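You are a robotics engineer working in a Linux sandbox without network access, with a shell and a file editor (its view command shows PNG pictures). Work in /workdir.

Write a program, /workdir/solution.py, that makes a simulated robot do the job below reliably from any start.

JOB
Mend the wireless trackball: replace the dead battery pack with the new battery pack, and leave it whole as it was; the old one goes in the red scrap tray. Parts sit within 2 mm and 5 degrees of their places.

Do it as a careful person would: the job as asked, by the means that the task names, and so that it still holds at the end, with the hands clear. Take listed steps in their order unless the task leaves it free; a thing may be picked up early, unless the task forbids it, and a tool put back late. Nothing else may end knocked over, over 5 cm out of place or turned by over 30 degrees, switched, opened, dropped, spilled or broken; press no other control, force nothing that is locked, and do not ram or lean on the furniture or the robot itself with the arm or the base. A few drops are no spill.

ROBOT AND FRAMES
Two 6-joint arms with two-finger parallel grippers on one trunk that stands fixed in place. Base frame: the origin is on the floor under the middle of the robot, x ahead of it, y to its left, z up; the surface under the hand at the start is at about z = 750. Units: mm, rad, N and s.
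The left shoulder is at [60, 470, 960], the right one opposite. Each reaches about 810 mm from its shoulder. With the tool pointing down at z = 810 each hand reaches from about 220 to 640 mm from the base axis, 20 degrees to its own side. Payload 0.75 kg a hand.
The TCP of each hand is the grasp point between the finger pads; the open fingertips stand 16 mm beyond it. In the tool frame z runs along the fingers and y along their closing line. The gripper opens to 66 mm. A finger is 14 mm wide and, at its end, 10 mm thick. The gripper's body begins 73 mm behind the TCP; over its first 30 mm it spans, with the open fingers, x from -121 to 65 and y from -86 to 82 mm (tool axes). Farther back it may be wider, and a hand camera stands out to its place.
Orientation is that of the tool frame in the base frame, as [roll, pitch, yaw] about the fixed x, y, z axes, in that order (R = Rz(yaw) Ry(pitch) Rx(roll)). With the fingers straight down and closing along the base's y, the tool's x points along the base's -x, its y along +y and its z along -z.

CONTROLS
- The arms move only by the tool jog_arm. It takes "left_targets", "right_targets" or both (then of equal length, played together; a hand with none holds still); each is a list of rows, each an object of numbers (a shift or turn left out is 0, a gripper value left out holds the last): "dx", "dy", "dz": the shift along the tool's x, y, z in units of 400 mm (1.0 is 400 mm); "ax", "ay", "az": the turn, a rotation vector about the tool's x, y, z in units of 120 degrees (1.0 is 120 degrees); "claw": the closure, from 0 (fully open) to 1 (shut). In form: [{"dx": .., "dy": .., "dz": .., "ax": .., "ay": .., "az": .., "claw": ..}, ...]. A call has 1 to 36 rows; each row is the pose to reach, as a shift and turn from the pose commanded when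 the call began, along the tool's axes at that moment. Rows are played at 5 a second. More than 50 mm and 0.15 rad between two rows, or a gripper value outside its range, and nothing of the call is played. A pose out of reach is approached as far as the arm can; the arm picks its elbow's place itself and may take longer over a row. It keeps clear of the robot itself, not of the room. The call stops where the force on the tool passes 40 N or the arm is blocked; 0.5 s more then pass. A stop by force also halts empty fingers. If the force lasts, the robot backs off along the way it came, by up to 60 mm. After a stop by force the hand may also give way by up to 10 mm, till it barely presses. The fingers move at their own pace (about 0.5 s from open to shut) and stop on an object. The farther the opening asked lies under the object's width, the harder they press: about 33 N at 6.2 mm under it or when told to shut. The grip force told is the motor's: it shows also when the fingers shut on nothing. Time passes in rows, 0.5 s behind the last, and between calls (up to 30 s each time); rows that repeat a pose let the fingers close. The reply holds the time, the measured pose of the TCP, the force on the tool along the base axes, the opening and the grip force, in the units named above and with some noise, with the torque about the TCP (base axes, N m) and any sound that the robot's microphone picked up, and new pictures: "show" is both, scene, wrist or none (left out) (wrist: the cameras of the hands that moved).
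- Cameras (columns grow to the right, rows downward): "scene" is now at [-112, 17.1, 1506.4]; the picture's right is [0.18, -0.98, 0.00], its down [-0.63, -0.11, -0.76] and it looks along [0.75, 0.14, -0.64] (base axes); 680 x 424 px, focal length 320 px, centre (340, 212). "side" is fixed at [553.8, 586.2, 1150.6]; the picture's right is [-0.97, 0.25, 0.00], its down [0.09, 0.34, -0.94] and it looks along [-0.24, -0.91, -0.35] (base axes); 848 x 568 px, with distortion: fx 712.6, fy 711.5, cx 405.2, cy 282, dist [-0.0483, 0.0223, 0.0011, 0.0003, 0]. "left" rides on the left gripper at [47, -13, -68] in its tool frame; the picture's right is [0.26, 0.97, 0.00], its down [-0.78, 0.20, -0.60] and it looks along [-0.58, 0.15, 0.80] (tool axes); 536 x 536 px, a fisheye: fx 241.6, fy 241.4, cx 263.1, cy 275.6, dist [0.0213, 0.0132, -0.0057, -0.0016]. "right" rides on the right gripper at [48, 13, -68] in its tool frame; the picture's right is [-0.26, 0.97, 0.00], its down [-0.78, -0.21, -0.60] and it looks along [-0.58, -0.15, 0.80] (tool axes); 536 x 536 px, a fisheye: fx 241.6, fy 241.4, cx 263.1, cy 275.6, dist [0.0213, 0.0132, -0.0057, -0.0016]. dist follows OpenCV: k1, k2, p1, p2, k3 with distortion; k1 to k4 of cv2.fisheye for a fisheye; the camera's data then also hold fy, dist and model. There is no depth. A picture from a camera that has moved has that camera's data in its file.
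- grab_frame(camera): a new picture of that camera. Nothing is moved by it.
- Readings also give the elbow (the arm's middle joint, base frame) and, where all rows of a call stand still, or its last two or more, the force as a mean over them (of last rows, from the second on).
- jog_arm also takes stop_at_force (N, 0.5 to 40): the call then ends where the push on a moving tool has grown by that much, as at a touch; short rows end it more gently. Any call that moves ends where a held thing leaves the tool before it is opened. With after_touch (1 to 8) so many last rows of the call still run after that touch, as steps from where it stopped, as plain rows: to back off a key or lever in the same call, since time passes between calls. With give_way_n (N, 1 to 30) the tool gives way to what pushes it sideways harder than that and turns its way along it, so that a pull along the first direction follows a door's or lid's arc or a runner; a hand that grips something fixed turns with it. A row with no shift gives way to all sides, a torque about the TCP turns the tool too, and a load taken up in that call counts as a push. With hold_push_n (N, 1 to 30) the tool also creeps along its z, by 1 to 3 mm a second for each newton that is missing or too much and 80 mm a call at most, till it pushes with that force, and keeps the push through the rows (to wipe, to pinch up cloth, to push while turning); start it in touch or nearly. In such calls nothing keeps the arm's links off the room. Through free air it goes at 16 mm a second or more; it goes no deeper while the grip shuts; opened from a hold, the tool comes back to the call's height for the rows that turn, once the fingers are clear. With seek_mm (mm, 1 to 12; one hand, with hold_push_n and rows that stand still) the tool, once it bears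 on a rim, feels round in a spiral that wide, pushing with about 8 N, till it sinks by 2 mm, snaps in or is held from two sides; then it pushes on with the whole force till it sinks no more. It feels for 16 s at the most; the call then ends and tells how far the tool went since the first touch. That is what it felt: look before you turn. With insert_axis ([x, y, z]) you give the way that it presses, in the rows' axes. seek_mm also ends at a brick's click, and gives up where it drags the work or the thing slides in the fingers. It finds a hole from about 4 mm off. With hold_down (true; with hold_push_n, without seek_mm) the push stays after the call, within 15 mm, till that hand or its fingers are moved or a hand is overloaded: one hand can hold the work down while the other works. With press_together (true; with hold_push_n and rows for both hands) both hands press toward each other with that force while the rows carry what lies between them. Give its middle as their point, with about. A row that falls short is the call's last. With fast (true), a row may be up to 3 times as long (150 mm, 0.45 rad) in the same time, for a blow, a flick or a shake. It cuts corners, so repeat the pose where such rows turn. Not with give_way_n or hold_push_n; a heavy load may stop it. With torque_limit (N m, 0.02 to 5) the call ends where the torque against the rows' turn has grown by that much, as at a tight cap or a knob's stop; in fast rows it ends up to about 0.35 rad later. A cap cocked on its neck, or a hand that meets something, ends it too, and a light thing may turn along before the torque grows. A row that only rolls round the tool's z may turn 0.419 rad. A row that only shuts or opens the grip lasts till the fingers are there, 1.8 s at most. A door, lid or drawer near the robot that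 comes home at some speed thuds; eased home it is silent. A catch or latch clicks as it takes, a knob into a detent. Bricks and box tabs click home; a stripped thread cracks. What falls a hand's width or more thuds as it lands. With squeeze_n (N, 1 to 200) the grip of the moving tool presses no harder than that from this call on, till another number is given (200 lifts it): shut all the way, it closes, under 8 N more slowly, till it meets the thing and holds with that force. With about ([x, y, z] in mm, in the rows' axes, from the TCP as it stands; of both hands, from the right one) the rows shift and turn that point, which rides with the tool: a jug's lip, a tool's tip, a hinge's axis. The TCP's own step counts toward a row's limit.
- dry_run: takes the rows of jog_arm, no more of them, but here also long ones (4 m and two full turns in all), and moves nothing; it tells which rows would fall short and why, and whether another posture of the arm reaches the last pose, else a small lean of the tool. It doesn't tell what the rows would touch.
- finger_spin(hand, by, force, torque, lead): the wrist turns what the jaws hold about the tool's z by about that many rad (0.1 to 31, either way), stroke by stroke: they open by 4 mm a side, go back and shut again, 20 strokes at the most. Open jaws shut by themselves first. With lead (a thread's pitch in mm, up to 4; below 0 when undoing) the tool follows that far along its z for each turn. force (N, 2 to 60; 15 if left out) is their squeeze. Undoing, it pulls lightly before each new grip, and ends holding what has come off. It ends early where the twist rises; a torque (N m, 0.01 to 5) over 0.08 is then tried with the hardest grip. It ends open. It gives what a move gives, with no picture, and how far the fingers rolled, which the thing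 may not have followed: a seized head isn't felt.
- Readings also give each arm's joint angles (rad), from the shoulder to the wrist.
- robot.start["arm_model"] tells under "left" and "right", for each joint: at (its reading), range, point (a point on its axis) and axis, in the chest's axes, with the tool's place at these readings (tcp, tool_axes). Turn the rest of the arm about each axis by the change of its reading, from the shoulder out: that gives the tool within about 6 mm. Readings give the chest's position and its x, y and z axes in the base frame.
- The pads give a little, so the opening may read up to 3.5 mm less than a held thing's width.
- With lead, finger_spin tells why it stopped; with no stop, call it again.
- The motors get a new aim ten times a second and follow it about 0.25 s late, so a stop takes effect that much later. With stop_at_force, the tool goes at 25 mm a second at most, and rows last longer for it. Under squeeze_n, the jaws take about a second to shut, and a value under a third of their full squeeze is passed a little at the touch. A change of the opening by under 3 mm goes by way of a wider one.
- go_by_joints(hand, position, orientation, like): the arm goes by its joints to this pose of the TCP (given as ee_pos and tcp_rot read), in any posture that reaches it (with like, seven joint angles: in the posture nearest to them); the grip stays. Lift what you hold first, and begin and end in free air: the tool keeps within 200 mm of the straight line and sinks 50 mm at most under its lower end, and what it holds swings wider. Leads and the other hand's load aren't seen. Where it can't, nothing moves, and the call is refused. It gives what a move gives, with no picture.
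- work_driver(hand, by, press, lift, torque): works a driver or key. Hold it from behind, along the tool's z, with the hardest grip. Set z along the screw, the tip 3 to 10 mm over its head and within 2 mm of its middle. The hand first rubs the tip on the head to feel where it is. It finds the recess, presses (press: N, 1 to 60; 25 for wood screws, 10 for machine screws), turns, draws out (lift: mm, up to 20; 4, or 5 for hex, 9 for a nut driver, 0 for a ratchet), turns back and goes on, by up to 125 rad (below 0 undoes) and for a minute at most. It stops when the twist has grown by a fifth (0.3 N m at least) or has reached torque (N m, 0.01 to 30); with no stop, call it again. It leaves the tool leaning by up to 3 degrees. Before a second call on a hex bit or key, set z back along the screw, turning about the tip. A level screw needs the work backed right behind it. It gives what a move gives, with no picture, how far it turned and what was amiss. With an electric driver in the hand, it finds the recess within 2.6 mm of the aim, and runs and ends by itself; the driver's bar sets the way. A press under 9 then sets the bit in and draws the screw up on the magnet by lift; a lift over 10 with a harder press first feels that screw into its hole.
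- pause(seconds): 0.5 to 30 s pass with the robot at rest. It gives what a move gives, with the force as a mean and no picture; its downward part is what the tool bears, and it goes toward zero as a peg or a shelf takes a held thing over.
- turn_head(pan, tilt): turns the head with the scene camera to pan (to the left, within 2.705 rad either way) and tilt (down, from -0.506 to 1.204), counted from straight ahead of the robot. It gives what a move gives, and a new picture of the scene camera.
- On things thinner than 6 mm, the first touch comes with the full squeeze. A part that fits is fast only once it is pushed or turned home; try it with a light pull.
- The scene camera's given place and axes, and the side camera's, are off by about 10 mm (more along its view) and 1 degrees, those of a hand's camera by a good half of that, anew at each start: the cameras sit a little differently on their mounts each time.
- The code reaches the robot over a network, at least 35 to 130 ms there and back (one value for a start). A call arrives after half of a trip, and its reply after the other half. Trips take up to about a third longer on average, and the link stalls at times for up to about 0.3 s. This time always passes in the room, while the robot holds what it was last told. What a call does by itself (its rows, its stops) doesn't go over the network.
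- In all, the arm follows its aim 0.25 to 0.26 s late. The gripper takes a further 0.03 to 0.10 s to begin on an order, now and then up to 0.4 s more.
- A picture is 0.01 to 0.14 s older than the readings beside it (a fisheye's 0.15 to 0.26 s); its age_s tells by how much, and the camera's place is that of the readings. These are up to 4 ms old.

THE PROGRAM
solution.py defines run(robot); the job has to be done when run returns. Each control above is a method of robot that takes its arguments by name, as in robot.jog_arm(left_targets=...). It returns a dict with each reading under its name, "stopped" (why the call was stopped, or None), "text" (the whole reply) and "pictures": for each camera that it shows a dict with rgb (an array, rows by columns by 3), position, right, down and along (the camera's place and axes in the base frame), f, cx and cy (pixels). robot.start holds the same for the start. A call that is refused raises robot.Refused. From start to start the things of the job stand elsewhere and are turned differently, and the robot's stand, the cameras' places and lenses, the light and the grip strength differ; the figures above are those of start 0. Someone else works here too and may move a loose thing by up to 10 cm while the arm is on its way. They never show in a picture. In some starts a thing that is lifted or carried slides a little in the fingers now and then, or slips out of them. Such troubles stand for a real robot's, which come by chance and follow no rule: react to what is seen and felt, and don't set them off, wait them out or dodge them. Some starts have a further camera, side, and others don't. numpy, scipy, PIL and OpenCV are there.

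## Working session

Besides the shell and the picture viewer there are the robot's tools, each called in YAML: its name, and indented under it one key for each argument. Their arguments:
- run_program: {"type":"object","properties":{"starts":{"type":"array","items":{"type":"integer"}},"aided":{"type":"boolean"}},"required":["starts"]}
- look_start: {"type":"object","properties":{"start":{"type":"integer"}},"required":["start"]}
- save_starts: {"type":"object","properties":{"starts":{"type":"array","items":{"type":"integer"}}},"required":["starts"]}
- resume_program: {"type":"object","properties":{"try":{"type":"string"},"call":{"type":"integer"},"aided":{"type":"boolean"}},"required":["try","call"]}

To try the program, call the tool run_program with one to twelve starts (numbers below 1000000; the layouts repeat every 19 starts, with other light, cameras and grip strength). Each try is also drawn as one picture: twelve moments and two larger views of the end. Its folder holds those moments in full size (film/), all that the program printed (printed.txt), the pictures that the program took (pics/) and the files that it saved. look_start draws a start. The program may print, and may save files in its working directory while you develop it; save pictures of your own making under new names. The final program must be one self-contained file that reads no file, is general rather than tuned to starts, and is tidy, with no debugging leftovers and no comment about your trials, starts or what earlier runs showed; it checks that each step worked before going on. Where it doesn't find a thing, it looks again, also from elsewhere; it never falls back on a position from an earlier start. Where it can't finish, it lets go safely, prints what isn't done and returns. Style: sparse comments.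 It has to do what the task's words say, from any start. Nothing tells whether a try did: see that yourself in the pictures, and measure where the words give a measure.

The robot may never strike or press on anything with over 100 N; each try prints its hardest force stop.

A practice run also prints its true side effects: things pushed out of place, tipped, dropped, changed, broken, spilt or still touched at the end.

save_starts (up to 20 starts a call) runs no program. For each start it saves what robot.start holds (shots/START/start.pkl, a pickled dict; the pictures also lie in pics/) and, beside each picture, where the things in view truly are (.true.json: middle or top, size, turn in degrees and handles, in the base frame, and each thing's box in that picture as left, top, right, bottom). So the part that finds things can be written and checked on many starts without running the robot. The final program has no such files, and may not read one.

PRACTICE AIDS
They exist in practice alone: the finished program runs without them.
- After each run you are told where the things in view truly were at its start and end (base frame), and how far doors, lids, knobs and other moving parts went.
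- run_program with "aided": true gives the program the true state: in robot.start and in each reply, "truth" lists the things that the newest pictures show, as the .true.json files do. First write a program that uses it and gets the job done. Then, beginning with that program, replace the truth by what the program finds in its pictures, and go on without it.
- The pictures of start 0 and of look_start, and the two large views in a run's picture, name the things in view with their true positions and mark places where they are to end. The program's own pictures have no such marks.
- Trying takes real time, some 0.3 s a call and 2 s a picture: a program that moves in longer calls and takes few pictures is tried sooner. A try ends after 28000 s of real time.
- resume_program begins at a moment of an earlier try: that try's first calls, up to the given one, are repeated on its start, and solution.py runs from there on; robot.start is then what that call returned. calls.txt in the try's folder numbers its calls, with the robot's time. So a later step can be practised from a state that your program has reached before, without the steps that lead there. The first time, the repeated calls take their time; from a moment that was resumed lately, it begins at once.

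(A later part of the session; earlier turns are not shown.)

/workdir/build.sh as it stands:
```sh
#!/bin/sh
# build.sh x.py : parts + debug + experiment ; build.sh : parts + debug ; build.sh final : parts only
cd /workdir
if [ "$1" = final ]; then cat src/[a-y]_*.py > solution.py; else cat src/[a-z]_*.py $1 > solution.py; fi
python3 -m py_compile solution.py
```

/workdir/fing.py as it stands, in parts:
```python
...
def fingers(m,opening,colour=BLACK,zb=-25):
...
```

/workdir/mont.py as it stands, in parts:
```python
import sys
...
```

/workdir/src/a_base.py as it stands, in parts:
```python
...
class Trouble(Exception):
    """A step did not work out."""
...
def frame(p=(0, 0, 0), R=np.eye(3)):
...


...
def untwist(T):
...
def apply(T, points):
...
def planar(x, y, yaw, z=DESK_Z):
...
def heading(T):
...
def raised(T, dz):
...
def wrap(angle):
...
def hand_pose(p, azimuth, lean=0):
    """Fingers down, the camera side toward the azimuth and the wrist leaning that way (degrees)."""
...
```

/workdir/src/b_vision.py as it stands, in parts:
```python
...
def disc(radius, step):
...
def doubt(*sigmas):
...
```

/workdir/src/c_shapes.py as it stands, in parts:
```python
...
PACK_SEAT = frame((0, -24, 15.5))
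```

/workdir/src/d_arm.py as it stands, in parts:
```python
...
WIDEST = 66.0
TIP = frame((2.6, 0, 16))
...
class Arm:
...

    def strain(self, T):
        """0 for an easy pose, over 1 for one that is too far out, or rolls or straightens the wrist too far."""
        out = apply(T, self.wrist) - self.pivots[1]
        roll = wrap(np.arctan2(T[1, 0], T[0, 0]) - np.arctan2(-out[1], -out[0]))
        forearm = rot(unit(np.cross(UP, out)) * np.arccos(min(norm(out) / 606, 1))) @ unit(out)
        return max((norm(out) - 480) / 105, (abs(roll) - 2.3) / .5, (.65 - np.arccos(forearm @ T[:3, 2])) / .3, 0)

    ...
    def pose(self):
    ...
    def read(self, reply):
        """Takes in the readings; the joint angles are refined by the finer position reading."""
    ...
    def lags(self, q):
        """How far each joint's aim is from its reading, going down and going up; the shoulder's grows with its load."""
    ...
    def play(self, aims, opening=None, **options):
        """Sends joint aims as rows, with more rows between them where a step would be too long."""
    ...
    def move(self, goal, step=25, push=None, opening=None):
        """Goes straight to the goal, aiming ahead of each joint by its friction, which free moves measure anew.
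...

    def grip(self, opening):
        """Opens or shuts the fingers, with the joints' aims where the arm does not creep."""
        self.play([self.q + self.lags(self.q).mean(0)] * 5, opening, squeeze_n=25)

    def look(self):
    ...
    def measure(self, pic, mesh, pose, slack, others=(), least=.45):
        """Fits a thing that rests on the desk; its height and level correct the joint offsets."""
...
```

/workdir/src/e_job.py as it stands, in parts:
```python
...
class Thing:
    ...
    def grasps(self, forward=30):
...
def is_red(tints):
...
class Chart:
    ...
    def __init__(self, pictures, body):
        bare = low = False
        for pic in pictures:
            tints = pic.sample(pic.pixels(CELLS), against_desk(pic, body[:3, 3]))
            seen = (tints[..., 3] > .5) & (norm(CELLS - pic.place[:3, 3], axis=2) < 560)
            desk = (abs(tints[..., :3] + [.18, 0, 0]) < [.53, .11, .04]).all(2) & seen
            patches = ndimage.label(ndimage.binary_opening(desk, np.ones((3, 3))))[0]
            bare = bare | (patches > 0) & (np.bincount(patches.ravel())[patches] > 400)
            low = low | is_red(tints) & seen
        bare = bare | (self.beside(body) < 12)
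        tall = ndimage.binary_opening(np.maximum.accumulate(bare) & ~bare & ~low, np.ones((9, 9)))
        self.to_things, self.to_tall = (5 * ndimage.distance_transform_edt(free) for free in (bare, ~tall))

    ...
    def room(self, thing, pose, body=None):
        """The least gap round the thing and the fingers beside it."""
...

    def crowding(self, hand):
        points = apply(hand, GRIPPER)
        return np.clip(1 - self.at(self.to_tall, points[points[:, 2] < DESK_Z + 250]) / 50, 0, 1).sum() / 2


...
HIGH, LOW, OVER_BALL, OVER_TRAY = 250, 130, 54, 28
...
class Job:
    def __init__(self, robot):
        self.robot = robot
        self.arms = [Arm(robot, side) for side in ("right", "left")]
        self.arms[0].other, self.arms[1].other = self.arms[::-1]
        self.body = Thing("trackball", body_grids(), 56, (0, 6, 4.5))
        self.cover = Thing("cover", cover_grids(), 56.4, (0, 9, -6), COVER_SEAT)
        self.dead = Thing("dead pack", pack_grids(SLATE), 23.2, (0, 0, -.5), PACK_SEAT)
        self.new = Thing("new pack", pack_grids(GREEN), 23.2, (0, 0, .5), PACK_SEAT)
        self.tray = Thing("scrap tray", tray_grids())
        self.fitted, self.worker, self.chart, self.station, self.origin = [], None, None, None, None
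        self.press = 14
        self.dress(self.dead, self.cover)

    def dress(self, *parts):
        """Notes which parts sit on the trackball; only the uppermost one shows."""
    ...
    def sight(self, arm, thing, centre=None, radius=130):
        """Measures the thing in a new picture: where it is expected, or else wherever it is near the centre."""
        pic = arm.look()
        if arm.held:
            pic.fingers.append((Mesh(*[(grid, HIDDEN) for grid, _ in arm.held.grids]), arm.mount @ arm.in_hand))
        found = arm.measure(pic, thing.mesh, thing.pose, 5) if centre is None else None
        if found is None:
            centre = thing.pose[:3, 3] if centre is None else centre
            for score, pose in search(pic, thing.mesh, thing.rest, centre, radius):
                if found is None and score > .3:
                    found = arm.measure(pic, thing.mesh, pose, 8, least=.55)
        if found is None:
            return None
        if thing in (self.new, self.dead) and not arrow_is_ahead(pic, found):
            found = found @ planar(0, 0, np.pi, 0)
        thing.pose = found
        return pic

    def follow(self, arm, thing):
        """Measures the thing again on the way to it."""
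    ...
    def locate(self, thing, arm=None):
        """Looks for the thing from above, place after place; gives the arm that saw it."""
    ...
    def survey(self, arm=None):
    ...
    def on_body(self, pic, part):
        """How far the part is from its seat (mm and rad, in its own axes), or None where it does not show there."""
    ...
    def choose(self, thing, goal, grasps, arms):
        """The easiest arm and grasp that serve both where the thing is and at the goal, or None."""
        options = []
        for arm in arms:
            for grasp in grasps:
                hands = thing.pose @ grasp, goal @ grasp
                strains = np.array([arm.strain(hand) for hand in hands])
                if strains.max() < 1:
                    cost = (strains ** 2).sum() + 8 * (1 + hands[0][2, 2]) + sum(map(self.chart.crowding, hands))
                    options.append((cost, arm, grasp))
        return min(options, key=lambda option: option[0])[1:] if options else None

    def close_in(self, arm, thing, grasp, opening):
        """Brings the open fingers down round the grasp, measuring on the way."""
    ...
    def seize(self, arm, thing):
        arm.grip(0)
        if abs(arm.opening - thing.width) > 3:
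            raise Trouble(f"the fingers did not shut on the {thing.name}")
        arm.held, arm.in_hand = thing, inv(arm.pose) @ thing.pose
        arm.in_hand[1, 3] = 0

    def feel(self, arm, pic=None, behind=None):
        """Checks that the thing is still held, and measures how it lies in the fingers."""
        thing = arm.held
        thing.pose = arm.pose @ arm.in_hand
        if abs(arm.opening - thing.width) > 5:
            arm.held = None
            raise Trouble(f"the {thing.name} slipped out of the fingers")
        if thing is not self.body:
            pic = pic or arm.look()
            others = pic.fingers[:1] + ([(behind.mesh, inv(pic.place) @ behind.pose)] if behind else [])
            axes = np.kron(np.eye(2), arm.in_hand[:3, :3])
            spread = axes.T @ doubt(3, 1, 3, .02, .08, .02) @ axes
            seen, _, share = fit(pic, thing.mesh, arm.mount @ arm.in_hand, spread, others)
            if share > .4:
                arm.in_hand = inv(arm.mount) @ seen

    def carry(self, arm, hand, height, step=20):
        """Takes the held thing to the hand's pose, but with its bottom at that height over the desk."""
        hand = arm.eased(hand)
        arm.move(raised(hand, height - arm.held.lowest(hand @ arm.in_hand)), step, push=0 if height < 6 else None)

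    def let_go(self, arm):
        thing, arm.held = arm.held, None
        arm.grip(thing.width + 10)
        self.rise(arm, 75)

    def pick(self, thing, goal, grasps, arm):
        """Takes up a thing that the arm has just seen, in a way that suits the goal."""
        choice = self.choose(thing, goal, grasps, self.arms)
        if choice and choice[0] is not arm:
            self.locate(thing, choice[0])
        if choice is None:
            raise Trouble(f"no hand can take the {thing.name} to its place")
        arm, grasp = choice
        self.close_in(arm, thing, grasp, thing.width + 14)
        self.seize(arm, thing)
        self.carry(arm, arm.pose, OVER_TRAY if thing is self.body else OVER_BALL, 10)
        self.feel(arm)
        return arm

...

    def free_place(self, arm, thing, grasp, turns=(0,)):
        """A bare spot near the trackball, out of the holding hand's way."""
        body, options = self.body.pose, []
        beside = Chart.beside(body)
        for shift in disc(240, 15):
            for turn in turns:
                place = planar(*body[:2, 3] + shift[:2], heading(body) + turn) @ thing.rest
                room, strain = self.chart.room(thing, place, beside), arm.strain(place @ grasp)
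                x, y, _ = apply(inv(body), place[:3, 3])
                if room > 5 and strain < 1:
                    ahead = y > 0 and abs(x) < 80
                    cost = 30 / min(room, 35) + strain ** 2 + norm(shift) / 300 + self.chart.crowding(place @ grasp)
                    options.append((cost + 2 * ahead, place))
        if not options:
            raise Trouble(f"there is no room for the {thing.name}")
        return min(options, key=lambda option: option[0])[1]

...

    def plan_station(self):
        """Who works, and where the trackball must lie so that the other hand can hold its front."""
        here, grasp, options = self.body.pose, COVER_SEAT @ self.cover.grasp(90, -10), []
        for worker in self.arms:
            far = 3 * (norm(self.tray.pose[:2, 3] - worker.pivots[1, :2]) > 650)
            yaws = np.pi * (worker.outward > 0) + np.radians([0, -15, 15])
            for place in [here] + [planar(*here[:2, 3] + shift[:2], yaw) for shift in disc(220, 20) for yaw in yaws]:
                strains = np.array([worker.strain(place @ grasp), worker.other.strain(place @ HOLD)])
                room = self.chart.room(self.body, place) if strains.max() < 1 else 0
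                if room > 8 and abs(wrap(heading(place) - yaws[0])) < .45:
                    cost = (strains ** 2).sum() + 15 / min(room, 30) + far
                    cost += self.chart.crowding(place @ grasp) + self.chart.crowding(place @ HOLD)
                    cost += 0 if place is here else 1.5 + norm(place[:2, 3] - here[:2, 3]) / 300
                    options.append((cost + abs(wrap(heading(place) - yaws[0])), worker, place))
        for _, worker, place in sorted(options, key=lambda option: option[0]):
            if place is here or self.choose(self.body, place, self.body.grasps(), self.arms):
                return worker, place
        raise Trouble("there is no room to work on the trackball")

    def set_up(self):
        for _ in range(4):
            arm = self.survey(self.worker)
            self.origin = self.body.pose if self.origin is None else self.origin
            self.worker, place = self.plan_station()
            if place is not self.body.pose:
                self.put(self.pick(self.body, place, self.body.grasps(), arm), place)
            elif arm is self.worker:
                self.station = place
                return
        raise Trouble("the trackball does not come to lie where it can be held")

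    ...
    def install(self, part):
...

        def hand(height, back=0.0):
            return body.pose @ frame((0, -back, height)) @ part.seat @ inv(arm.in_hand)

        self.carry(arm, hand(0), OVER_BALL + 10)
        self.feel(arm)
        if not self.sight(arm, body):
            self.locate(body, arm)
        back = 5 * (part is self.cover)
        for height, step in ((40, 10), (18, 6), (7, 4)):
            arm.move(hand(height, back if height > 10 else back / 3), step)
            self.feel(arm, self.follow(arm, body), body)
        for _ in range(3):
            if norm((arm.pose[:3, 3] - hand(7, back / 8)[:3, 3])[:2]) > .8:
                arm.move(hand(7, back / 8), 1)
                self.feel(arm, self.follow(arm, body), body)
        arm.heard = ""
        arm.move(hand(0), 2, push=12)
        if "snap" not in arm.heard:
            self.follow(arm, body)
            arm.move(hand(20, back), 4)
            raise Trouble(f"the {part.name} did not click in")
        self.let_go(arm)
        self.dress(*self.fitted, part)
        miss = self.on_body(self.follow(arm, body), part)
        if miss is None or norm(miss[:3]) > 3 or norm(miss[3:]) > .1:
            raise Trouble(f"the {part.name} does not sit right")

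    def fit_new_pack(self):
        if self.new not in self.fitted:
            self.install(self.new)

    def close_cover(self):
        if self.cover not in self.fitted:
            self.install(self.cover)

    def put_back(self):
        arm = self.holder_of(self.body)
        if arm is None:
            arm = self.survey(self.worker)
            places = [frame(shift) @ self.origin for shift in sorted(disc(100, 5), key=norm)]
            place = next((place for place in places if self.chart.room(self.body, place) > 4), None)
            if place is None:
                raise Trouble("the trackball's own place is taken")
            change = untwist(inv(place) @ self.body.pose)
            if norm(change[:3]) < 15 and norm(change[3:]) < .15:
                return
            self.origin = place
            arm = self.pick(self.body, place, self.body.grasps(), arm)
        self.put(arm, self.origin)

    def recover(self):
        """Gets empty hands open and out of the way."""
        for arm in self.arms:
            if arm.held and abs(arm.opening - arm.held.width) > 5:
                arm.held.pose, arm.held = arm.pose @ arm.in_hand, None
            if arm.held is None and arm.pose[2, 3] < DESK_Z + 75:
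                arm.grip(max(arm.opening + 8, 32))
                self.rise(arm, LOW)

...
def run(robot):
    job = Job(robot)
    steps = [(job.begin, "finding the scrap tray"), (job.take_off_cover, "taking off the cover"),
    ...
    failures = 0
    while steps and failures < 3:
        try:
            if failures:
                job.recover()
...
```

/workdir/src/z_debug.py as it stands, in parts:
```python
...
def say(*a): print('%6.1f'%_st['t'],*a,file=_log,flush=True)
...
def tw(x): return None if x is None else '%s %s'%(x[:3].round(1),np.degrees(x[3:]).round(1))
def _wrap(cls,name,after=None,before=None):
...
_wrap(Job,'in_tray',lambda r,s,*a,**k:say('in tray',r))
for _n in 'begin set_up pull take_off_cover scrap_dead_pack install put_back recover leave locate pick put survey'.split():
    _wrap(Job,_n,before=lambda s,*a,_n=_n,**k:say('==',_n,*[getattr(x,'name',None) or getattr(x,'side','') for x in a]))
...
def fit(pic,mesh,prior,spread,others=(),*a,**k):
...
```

```bash
cd /workdir && python3 - <<'E'
s=open('src/d_arm.py').read()
s=s.replace('''        out = apply(T, self.wrist) - self.pivots[1]
        roll = wrap(np.arctan2(T[1, 0], T[0, 0]) - np.arctan2(-out[1], -out[0]))
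        forearm''','''        out, roll = apply(T, self.wrist) - self.pivots[1], self.roll(T)
        forearm''').replace('''    def strain(self, T):''','''    def roll(self, T):
        out = apply(T, self.wrist) - self.pivots[1]
        return wrap(np.arctan2(T[1, 0], T[0, 0]) - np.arctan2(-out[1], -out[0]))

    def strain(self, T):''')
s=s.replace('''    def grip(self, opening):''','''    def grip(self, opening, squeeze=25):''').replace("squeeze_n=25","squeeze_n=squeeze")
open('src/d_arm.py','w').write(s)

s=open('src/e_job.py').read()
s=s.replace('''        bare = low = False
''','''        votes = views = low = 0
''').replace('''            bare = bare | (patches > 0) & (np.bincount(patches.ravel())[patches] > 400)
            low = low | is_red(tints) & seen
        bare = bare | (self.beside(body) < 12)
        tall = ndimage.binary_opening(np.maximum.accumulate(bare) & ~bare & ~low, np.ones((9, 9)))
''','''            votes = votes + ((patches > 0) & (np.bincount(patches.ravel())[patches] > 400))
            views, low = views + seen, low + (is_red(tints) & seen)
        beside = self.beside(body)
        bare = (votes > views * np.where(beside < 50, 0, .4)) | (beside < 8)
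        patches = ndimage.label(ndimage.binary_opening(bare, np.ones((4, 4))))[0]
        bare = patches == patches.flat[beside.argmin()]
        tall = ndimage.binary_opening(np.maximum.accumulate(bare) & ~bare & (low == 0), np.ones((9, 9)))
''')
s=s.replace('''    def crowding(self, hand):''','''    def track(self, thing, goal):
        """The least gap and the corner poses of the freest way to slide the thing to the goal."""
        here, ways = thing.pose, []
        shift, turn = goal[:2, 3] - here[:2, 3], heading(goal @ inv(here))

        def stage(shifted, turned):
            return planar(*here[:2, 3] + shifted * shift, heading(here) + turned * turn)

        for corner in np.array([(.5, .5), (1, 0), (0, 1), (.6, .1), (.4, .9)]):
            shares = np.vstack([np.linspace(0, corner, 8)[1:], np.linspace(corner, 1, 8)])
            ways.append((min(self.room(thing, stage(*share)) for share in shares), [stage(*corner), goal]))
        return max(ways, key=lambda way: min(way[0], 25))

    def crowding(self, hand):''')
s=s.replace('''                if strains.max() < 1:
                    cost = (strains ** 2).sum() + 8 * (1 + hands[0][2, 2]) + sum(map(self.chart.crowding, hands))
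''','''                long_way = abs(arm.roll(hands[1]) - arm.roll(hands[0]) - heading(goal @ inv(thing.pose))) > np.pi
                if strains.max() < 1 and not (long_way and thing is self.body):
                    cost = (strains ** 2).sum() + 8 * (1 + hands[0][2, 2]) + sum(map(self.chart.crowding, hands))
''')
s=s.replace('''        arm.grip(0)
        if abs''','''        arm.grip(0, 12 if thing is self.body else 25)
        if abs''')
a=s.index("        if thing is not self.body:\n            pic = pic or arm.look()");b=s.index("    def carry(")
s=s[:a]+'''        pic = pic or arm.look()
        others = pic.fingers[:1] + ([(behind.mesh, inv(pic.place) @ behind.pose)] if behind else [])
        axes = np.kron(np.eye(2), arm.in_hand[:3, :3])
        spread = axes.T @ doubt(3, 1, 3, .02, .08, .02) @ axes
        seen, _, share = fit(pic, thing.mesh, arm.mount @ arm.in_hand, spread, others)
        if share > .4:
            arm.in_hand = inv(arm.mount) @ seen

'''+s[b:]
a=s.index("    def pick(");b=s.index("    def free_place(")
s=s[:a]+'''    def take_hold(self, thing, goal, grasps, arm):
        """Grips a thing that the arm has just seen, in a way that suits the goal."""
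        choice = self.choose(thing, goal, grasps, self.arms)
        if choice is None:
            raise Trouble(f"no hand can take the {thing.name} to its place")
        if choice[0] is not arm:
            self.locate(thing, choice[0])
        arm, grasp = choice
        self.close_in(arm, thing, grasp, thing.width + 14)
        self.seize(arm, thing)
        return arm

    def pick(self, thing, goal, grasps, arm):
        arm = self.take_hold(thing, goal, grasps, arm)
        self.carry(arm, arm.pose, OVER_BALL, 10)
        self.feel(arm)
        return arm

    def put(self, arm, goal):
        """Sets the held thing down on the desk."""
        thing = arm.held
        self.carry(arm, goal @ inv(arm.in_hand), OVER_BALL)
        self.feel(arm)
        self.carry(arm, goal @ inv(arm.in_hand), 8, 10)
        self.carry(arm, goal @ inv(arm.in_hand), -.5, 3)
        self.let_go(arm)
        thing.pose = goal
        self.follow(arm, thing)

    def slide(self, goal, arm):
        """Slides the trackball over the desk, which keeps bearing it."""
        body, start = self.body, self.body.pose
        corners = self.chart.track(body, goal)[1]
        arm = self.take_hold(body, goal, body.grasps(), arm)
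        change = body.pose @ inv(start)
        if norm(body.pose[:3, 3] - start[:3, 3]) > 50:
            arm.held = None
            raise Trouble("the trackball has been moved")
        try:
            for corner in corners:
                arm.move(change @ corner @ inv(arm.in_hand), 10, push=0)
        finally:
            body.pose = planar(*(arm.pose @ arm.in_hand)[:2, 3], heading(arm.pose @ arm.in_hand))
            self.let_go(arm)
        self.follow(arm, body)

'''+s[b:]
s=s.replace("            if place is here or self.choose(self.body, place, self.body.grasps(), self.arms):","            if place is here or self.can_slide(place):")
s=s.replace('''    def plan_station(self):''','''    def can_slide(self, goal):
        return self.chart.track(self.body, goal)[0] > 6 and self.choose(self.body, goal, self.body.grasps(), self.arms)

    def plan_station(self):''')
s=s.replace("                self.put(self.pick(self.body, place, self.body.grasps(), arm), place)\n","                self.slide(place, arm)\n")
a=s.index("    def put_back(");b=s.index("    def recover(")
s=s[:a]+'''    def put_back(self):
        for _ in range(3):
            arm = self.survey(self.worker)
            change = untwist(inv(self.origin) @ self.body.pose)
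            if norm(change[:3]) < 25 and norm(change[3:]) < .15:
                return
            places = [frame(shift) @ self.origin for shift in sorted(disc(100, 10), key=norm)]
            self.origin = next((place for place in places if self.can_slide(place)), self.body.pose)
            if self.origin is not self.body.pose:
                self.slide(self.origin, arm)
        raise Trouble("the trackball does not come to lie in its place")

'''+s[b:]
s=s.replace("found = arm.measure(pic, thing.mesh, pose, 8, least=.55)","found = arm.measure(pic, thing.mesh, pose, 8, least=.6)")
s=s.replace("while steps and failures < 3:","while steps and failures < 2:")
open('src/e_job.py','w').write(s)
s=open('src/z_debug.py').read()
s=s.replace("locate pick put survey'","locate pick put survey slide'")
open('src/z_debug.py','w').write(s)
E
./build.sh; cat > lg.sh <<'E'
#!/bin/bash
# lg.sh run [from] [to] : log between times
awk -v a=${2:-0} -v b=${3:-99999} '$1>=a && $1<=b' /workdir/runs/$1*/log.txt | sed 's/  */ /g; s/\[ /[/g' | cut -c1-${W:-130}
E
chmod +x lg.sh
```

```text
(no output)
```

run_program:
  starts: [2]

```text
start 2: the program ran to its end; ended at 361 s after 215 calls; force stops 0; side effects: none; picture: runs/025_start2/film.png
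truly, at the start (base frame, mm): wireless trackball middle [401.0, 5.0, 772.0], turned -91.0 degrees; new battery pack middle [318.0, 109.0, 757.0], turned -27.0 degrees; palm cover middle [370.0, 6.0, 775.0], turned -91.0 degrees; red scrap tray top [390.0, -135.0, 754.0], turned -90.0 degrees; scrap tray middle [390.0, -135.0, 760.0], turned -90.0 degrees; instruction card middle [432.0, -303.0, 751.0], turned -91.0 degrees; lid middle [670.0, 45.0, 960.0], turned -90.0 degrees; cross screwdriver middle [575.0, -265.0, 765.0], turned -76.0 degrees; game case middle [650.0, -86.0, 785.0], turned -101.0 degrees; game case middle [650.0, -83.0, 771.0], turned -84.0 degrees; water bottle middle [670.0, 45.0, 856.0], turned -90.0 degrees; game case middle [650.0, -80.0, 757.0], turned -95.0 degrees; mug middle [610.0, 145.0, 797.0], turned -150.0 degrees
truly, at the end (base frame, mm): wireless trackball middle [367.0, 15.0, 772.0], turned -92.0 degrees; new battery pack middle [343.0, 16.0, 765.0], turned -91.0 degrees; palm cover middle [336.0, 16.0, 775.0], turned -92.0 degrees; dead battery pack middle [390.0, -135.0, 761.0], turned 3.0 degrees; red scrap tray top [390.0, -135.0, 754.0], turned -90.0 degrees; instruction card middle [432.0, -303.0, 751.0], turned -91.0 degrees; scrap tray middle [390.0, -135.0, 760.0], turned -90.0 degrees; sponge middle [568.0, 275.0, 766.0]; red game controller right stick middle [621.0, 419.0, 801.0], turned to 0.0 degrees (shut -22.0, open 22.0); red game controller direction pad middle [620.0, 471.0, 794.0], slid to -0.0 (shut 0.0, open 2.0); red game controller button 3 middle [630.0, 393.0, 791.0], slid to -0.0 (shut 0.0, open 2.0); red game controller home button middle [630.0, 445.0, 791.0], slid to -0.0 (shut 0.0, open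 2.0); red game controller middle [607.0, 445.0, 771.0], turned -90.0 degrees; cross screwdriver middle [575.0, -265.0, 765.0], turned -76.0 degrees; red game controller button 4 middle [641.0, 404.0, 789.0], slid to -0.0 (shut 0.0, open 2.0); red game controller button 2 middle [641.0, 382.0, 789.0], slid to -0.0 (shut 0.0, open 2.0)
truly, parts that move: red game controller right stick turns from -22 (shut) to 22 (open) degrees: 0 at the start, 0 to 0 on the way, 0 at the end; red game controller left stick turns from -22 (shut) to 22 (open) degrees: 0 at the start, 0 to 0 on the way, 0 at the end; red game controller direction pad slides from 0 (shut) to 2 (open) mm: -0 at the start, -0 to -0 on the way, -0 at the end; print button slides from 0 (shut) to 2 (open) mm: -0 at the start, -0 to -0 on the way, -0 at the end; red game controller button 3 slides from 0 (shut) to 2 (open) mm: -0 at the start, -0 to -0 on the way, -0 at the end; red game controller button 2 slides from 0 (shut) to 2 (open) mm: -0 at the start, -0 to -0 on the way, -0 at the end; red game controller button 4 slides from 0 (shut) to 2 (open) mm: -0 at the start, -0 to -0 on the way, -0 at the end; red game controller button 1 slides from 0 (shut) to 2 (open) mm: -0 at the start, -0 to -0 on the way, -0 at the end
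Done.
```

```bash
cd /workdir && ./lg.sh 025 | grep "==\|\*\*\|!!\|station\|free place\|on_body\|in tray" | tr '\n' ';'
```

```text
 0.0 == begin; 8.5 == locate scrap tray; 13.0 == take_off_cover; 13.0 == pull cover; 13.0 == set_up; 13.0 == survey ; 13.0 == locate trackball ; 31.1 station right [374. 3.5 750. ] [0. 0. 0.] False; 31.1 == slide left; 31.1 == locate trackball right; 61.1 == survey right; 61.1 == locate trackball right; 75.5 station right [410.2 -5.8 750. ] [0. 0. 2.] True; 75.5 == locate trackball left; 86.1 == locate trackball right; 120.5 !! [('heard', 'pop')] None [376.4 10.1 798.3] 35.7; 132.4 free place [351.1 -237.7 762. ] [0. 0. 3.2]; 132.4 == put right ; 144.2 == scrap_dead_pack; 144.2 == pull dead pack; 144.2 == locate trackball left; 156.4 == locate trackball right; 190.3 !! [('heard', 'pop')] None [374.7 6.8 799. ] 35.8; 218.6 in tray True; 218.6 == install new pack; 218.6 == locate new pack; 229.4 == pick new pack left; 229.4 == locate new pack right; 261.6 !! [('heard', 'snap')] None [415. -36.7 785.7] 23.0; 264.9 on_body [-0.2 -0.1 0.4] [-0.4 0.6 0.8] q 0.90 #56; 264.9 == install cover; 264.9 == locate cover; 270.2 == pick cover right; 302.2 !! [('heard', 'snap')] None [411.8 -32.1 779. ] 56.2; 305.7 on_body [-0. -0.5 -1. ] [0.5 -0.3 0.4] q 0.94 #73; 305.7 == put_back; 305.7 == survey right; 305.7 == locate trackball right; 322.9 == slide right; 343.2 == survey right; 343.2 == locate trackball right; 357.8 == leave;
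```

```bash
cd /workdir && W=110 ./lg.sh 025 101 144 | sed 's/ bias.*//; s/ op .*push/ push/; s/ op .*//' ; W=110 ./lg.sh 025 246 265 | sed 's/ bias.*//; s/ op .*push/ push/; s/ op .*//'
```

```text
 102.3 move r [409.6 -35. 827.7] err [-0. 0.4 0.7] [-0.3 -0. 0.3] Fz 2.0
 102.3 measure r [408.5 -11.2] 1.9 q 0.93 #17
 104.9 move r [409.4 -35.2 796.1] err [0. 0.3 0.1] [0.3 -0.1 -0.2] Fz 2.0
 104.9 measure r [408.5 -11.1] 1.9 q 0.85 #18
 107.4 move r [411. -33.8 783.6] err [1.7 1.6 1.6] [0.2 -0.1 -0.2] Fz 2.0 push 0
 109.0 grip r (0, 25) 55.8 [411.3 -33.7 783.6]
 113.2 move l [370.6 68.1 855.8] err [0.6 -0.6 -0.1] [0.1 -0.5 -0.1] Fz 2.0
 113.2 measure l [377.8 -7.6] 2.5 q 0.87 #19
 115.7 move l [377.1 23.5 822.9] err [0.6 0.5 0. ] [0.2 -0.5 -0.1] Fz 3.0
 115.7 measure l [376.9 -7.1] 2.3 q 0.79 #20
 118.1 move l [376.7 11.5 808.6] err [0.5 -0.2 0.7] [-0.1 0.1 0.2] Fz 3.0
 120.5 !! [('heard', 'pop')] None [376.4 10.1 798.3] 35.7
 120.5 move l [376.4 10.1 798.3] err [0.2 -1.6 -2.6] [-0.3 0.1 -0.3] Fz 12.0 push 14
 123.2 move r [412.5 -33.8 806.8] err [1.2 -0. -0.8] [-0.2 0.1 -0.2] Fz -4.0 push 0
 125.3 move l [376. 41.8 860.2] err [1. 0.2 -0.7] [-0.2 0.1 0.2] Fz -4.0
 126.8 move l [376.6 41.9 878.9] err [0.6 0.1 -1.1] [0.2 0.1 -0. ] Fz -4.0
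 130.9 move l [259.9 399.8 1000.1] err [-0.1 -0.2 0.1] [-0.1 -0.3 0.2] Fz 1.0
 132.4 move r [413.2 -31.9 827.1] err [-0.3 0.4 -0.5] [-0. 0.2 0. ] Fz -4.0
 132.4 measure r [411.1 -12.7] 3.2 q 0.88 #21
 132.4 feel [0.1 10.7 -3.9] [179.8 -8.7 88.9] q 0.65 #22
 132.4 free place [351.1 -237.7 762. ] [0. 0. 3.2]
 132.4 == put right 
 136.7 move r [349.9 -231.4 827. ] err [-0.9 0.5 -0.5] [-0.2 0.1 -0.1] Fz -3.0
 136.7 feel [0.2 10.3 -3.6] [180. -6.9 88.9] q 0.94 #23
 139.0 move r [350. -232.9 779.6] err [-0.9 -1. -2.4] [-0. 0.2 -0.3] Fz 3.0
 140.7 move r [352.7 -229.9 775. ] err [1.8 1.9 1.5] [0.3 -0.2 0.5] Fz 3.0 push 0
 142.4 grip r (66.4,) 66.2 [353.4 -229.6 775.1]
 247.5 grip r (0, 25) 23.4 [346.1 99.3 769.3]
 249.8 move r [344.3 97.4 818.6] err [-1.7 -1.9 -5. ] [-0.9 0.6 -0. ] Fz -4.0
 249.8 feel [-0.2 -2.9 -3.7] [179.7 19.8 -90.1] q 0.89 #46
 252.7 move r [410.6 -42.3 833. ] err [0.1 -0.8 -0.2] [0.2 -0.2 -0.2] Fz -3.0
 252.7 feel [-0.2 -2.9 -3.7] [179.7 19.8 -90.1] q 0.18 #47
 252.7 measure r [417.6 -4.9] 3.1 q 0.88 #48
 254.6 move r [418.1 -35.6 816.5] err [-1. -0.8 -1.2] [-0.3 0.2 -0. ] Fz 1.0
 254.6 measure r [415.6 -4.4] 2.7 q 0.80 #49
 254.6 feel [0. -2.9 3.5] [-179.8 24.7 -89.4] q 0.88 #50
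 256.6 move r [417.8 -35.7 803. ] err [0.7 -0.2 0.4] [-0.2 -0.1 0.3] Fz -3.0
 256.6 measure r [414.6 -5.9] 1.9 q 0.89 #51
 256.6 feel [-0. -3.2 3.7] [-179.8 24.7 -89.3] q 0.94 #52
 258.7 move r [415.3 -37.5 790.9] err [-0.3 -0.1 -0.9] [-0.3 0.2 -0.2] Fz 3.0
 258.7 measure r [414.3 -6.6] 1.7 q 0.95 #53
 258.7 feel [-0.1 -3.6 4. ] [-179.6 24.5 -89.3] q 0.93 #54
 261.6 !! [('heard', 'snap')] None [415. -36.7 785.7] 23.0
 261.6 move r [415. -36.7 785.7] err [-0.2 1.7 0.6] [0.6 0. -0.1] Fz 15.0 push 12
 263.2 grip r (33.2,) 32.9 [414.3 -37.3 781.2]
 264.9 move r [415.6 -35.8 827.2] err [1.3 1.5 2.2] [0.2 -0.2 -0. ] Fz -4.0
 264.9 measure r [412.8 -2.5] 0.8 q 0.88 #55
 264.9 on_body [-0.2 -0.1 0.4] [-0.4 0.6 0.8] q 0.90 #56
 264.9 == install cover
 264.9 == locate cover
```

```bash
cd /workdir && R=runs/025_start2; python3 mont.py $R/fit0{22,23,25,51,53,54,56,65,67,69,71,73}.jpg -c 6 -s .8
```

```text
(no output)
```

View /workdir/v/a.png

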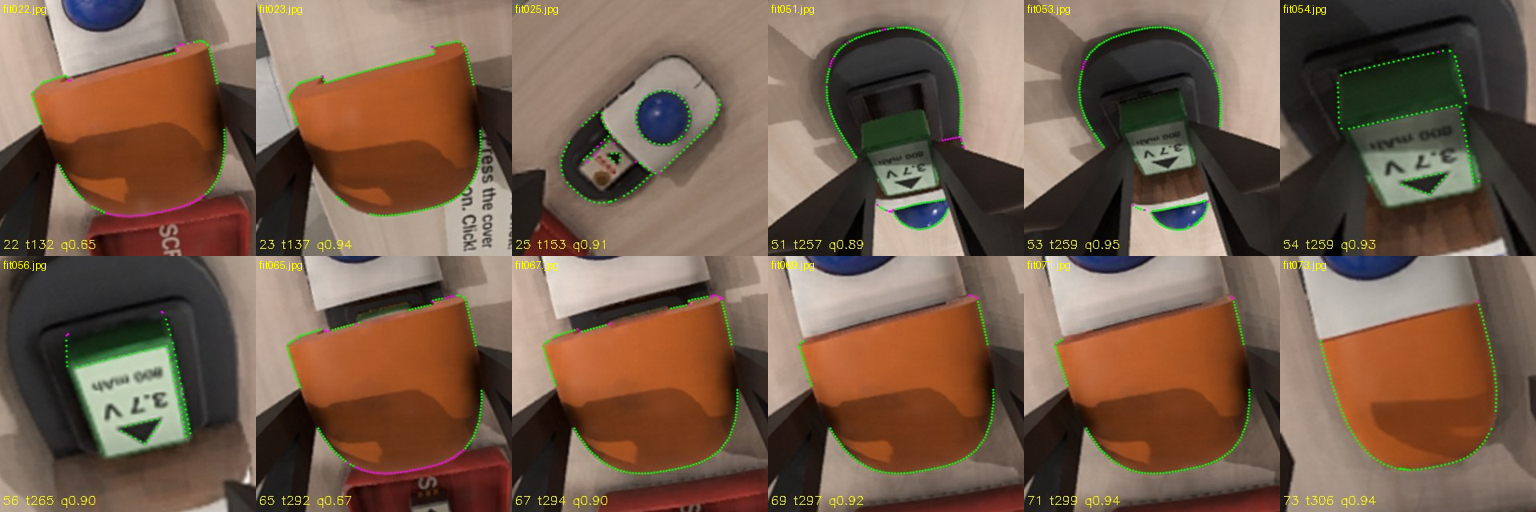

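```bash
cd /workdir && python3 - <<'E'
s=open('src/e_job.py').read()
s=s.replace('23.2, (0, 0, .5), PACK_SEAT)','23.2, (0, 0, -2.5), PACK_SEAT)')
s=s.replace('''        seen, _, share = fit(pic, thing.mesh, arm.mount @ arm.in_hand, spread, others)
        if share > .4:
            arm.in_hand = inv(arm.mount) @ seen
''','''        seen, _, share = fit(pic, thing.mesh, arm.mount @ arm.in_hand, spread, others)
        for slid in ((0, 0, 7), (6, 0, 4), (-6, 0, 4), (0, 0, -5)) * int(share < .6):
            again = fit(pic, thing.mesh, arm.mount @ frame(slid) @ arm.in_hand, spread * 2, others)
            seen, _, share = again if again[2] > share + .05 else (seen, None, share)
        if share > .4:
            arm.in_hand = inv(arm.mount) @ seen
        thing.pose = arm.pose @ arm.in_hand
''')
s=s.replace('''        thing, arm.held = arm.held, None
        arm.grip(thing.width + 10)
''','''        thing, arm.held = arm.held, None
        arm.relax()
        arm.grip(thing.width + 10)
''')
a=s.index("        back = 5 * (part is self.cover)");b=s.index("    def fit_new_pack")
s=s[:a]+'''        back = 5 * (part is self.cover)
        arm.move(hand(40, back), 10)
        self.feel(arm, self.follow(arm, body), body)
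        for _ in range(3):
            for height, step in ((18, 6), (7, 4)):
                arm.move(hand(height, back if height > 10 else back / 3), step)
                self.feel(arm, self.follow(arm, body), body)
            for _ in range(2):
                if norm((arm.pose[:3, 3] - hand(7, back / 8)[:3, 3])[:2]) > 1:
                    arm.move(hand(7, back / 8), 1)
                    self.feel(arm, self.follow(arm, body), body)
            arm.heard = ""
            arm.move(hand(0), 2, push=12)
            if "snap" in arm.heard:
                break
            arm.relax()
            self.feel(arm, self.follow(arm, body), body)
            if norm(untwist(inv(body.pose @ part.seat) @ part.pose)[:3]) < 3:
                break
        else:
            raise Trouble(f"the {part.name} does not go into its seat")
        self.let_go(arm)
        self.dress(*self.fitted, part)
        if "snap" not in arm.heard:
            self.press_home(arm, part)
        miss = self.on_body(self.follow(arm, body), part)
        if miss is None or norm(miss[:3]) > 3 or norm(miss[3:]) > .1:
            raise Trouble(f"the {part.name} does not sit right")

    def press_home(self, arm, part):
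        """Presses on the part's top with the shut fingertips."""
        top = part.mesh.points[abs(part.mesh.points[:, 1] - part.tip[1]) < 16, 2].max()
        azimuth = 90 if (self.body.pose[:3, 1] @ arm.pose[:3, 0]) > 0 else 270
        lean = np.degrees(np.arcsin((inv(self.body.pose) @ arm.pose)[1, 2])) * (-1 if azimuth == 90 else 1)
        hand = part.seat @ hand_pose((0, part.tip[1], top), azimuth, lean) @ inv(TIP)
        for height in (25, 8):
            arm.move(self.body.pose @ raised(hand, height), 8, opening=4)
            self.follow(arm, self.body)
        arm.move(self.body.pose @ hand, 3, push=18)
        arm.move(self.body.pose @ raised(hand, 40), 10, opening=WIDEST)
        if "snap" not in arm.heard:
            raise Trouble(f"the {part.name} did not click in")

'''+s[b:]
open('src/e_job.py','w').write(s)
s=open('src/d_arm.py').read()
s=s.replace('''    def grip(self, opening, squeeze=25):
        """Opens or shuts the fingers, with the joints' aims where the arm does not creep."""
        self.play([self.q + self.lags(self.q).mean(0)] * 5, opening, squeeze_n=squeeze)
''','''    def relax(self, rows=2, opening=None, **options):
        """Puts the joints' aims where the arm neither presses nor creeps."""
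        self.play([self.q + self.lags(self.q).mean(0)] * rows, opening, **options)

    def grip(self, opening, squeeze=25):
        self.relax(5, opening, squeeze_n=squeeze)
''')
open('src/d_arm.py','w').write(s)
s=open('src/z_debug.py').read()
s=s.replace("survey slide'","survey slide press_home'")
s+='''_cal=[]
def _foll(r,s,arm,thing):
    if thing is s.body and s.station is None and not _st.get('slid'): _cal.append((arm.side,arm.q.copy(),arm.bias.copy(),thing.pose.copy()));_pk.dump(_cal,open('cal.pkl','wb'))
_wrap(Job,'follow',_foll)
_wrap(Job,'seize',before=lambda *a:_st.update(slid=1))
_feel=Job.feel
def _f(s,arm,*a,**k):
    h=arm.in_hand;_feel(s,arm,*a,**k);d=untwist(inv(h)@arm.in_hand)
    if norm(d[:3])>3.5 or norm(d[3:])>.1: say('   !! shifted in hand',arm.held.name,tw(d))
Job.feel=_f
'''
open('src/z_debug.py','w').write(s)
E
./build.sh; cat > ev.sh <<'E'
#!/bin/bash
# events of all starts of a run
for d in /workdir/runs/$1*; do echo "--- $(basename $d): $(grep '\*\*\|!!\|press_home\|on_body' $d/log.txt | sed "s/  */ /g; s/\[ /[/g; s/\[('heard', '\([a-z, ]*\)')\] None.*/\1/; s/!! //; s/ q .*//; s/; the commanded pose is now the measured one//" | cut -c1-${W:-120} | tr '\n' ';')"; done
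E
chmod +x ev.sh
```

```text
(no output)
```

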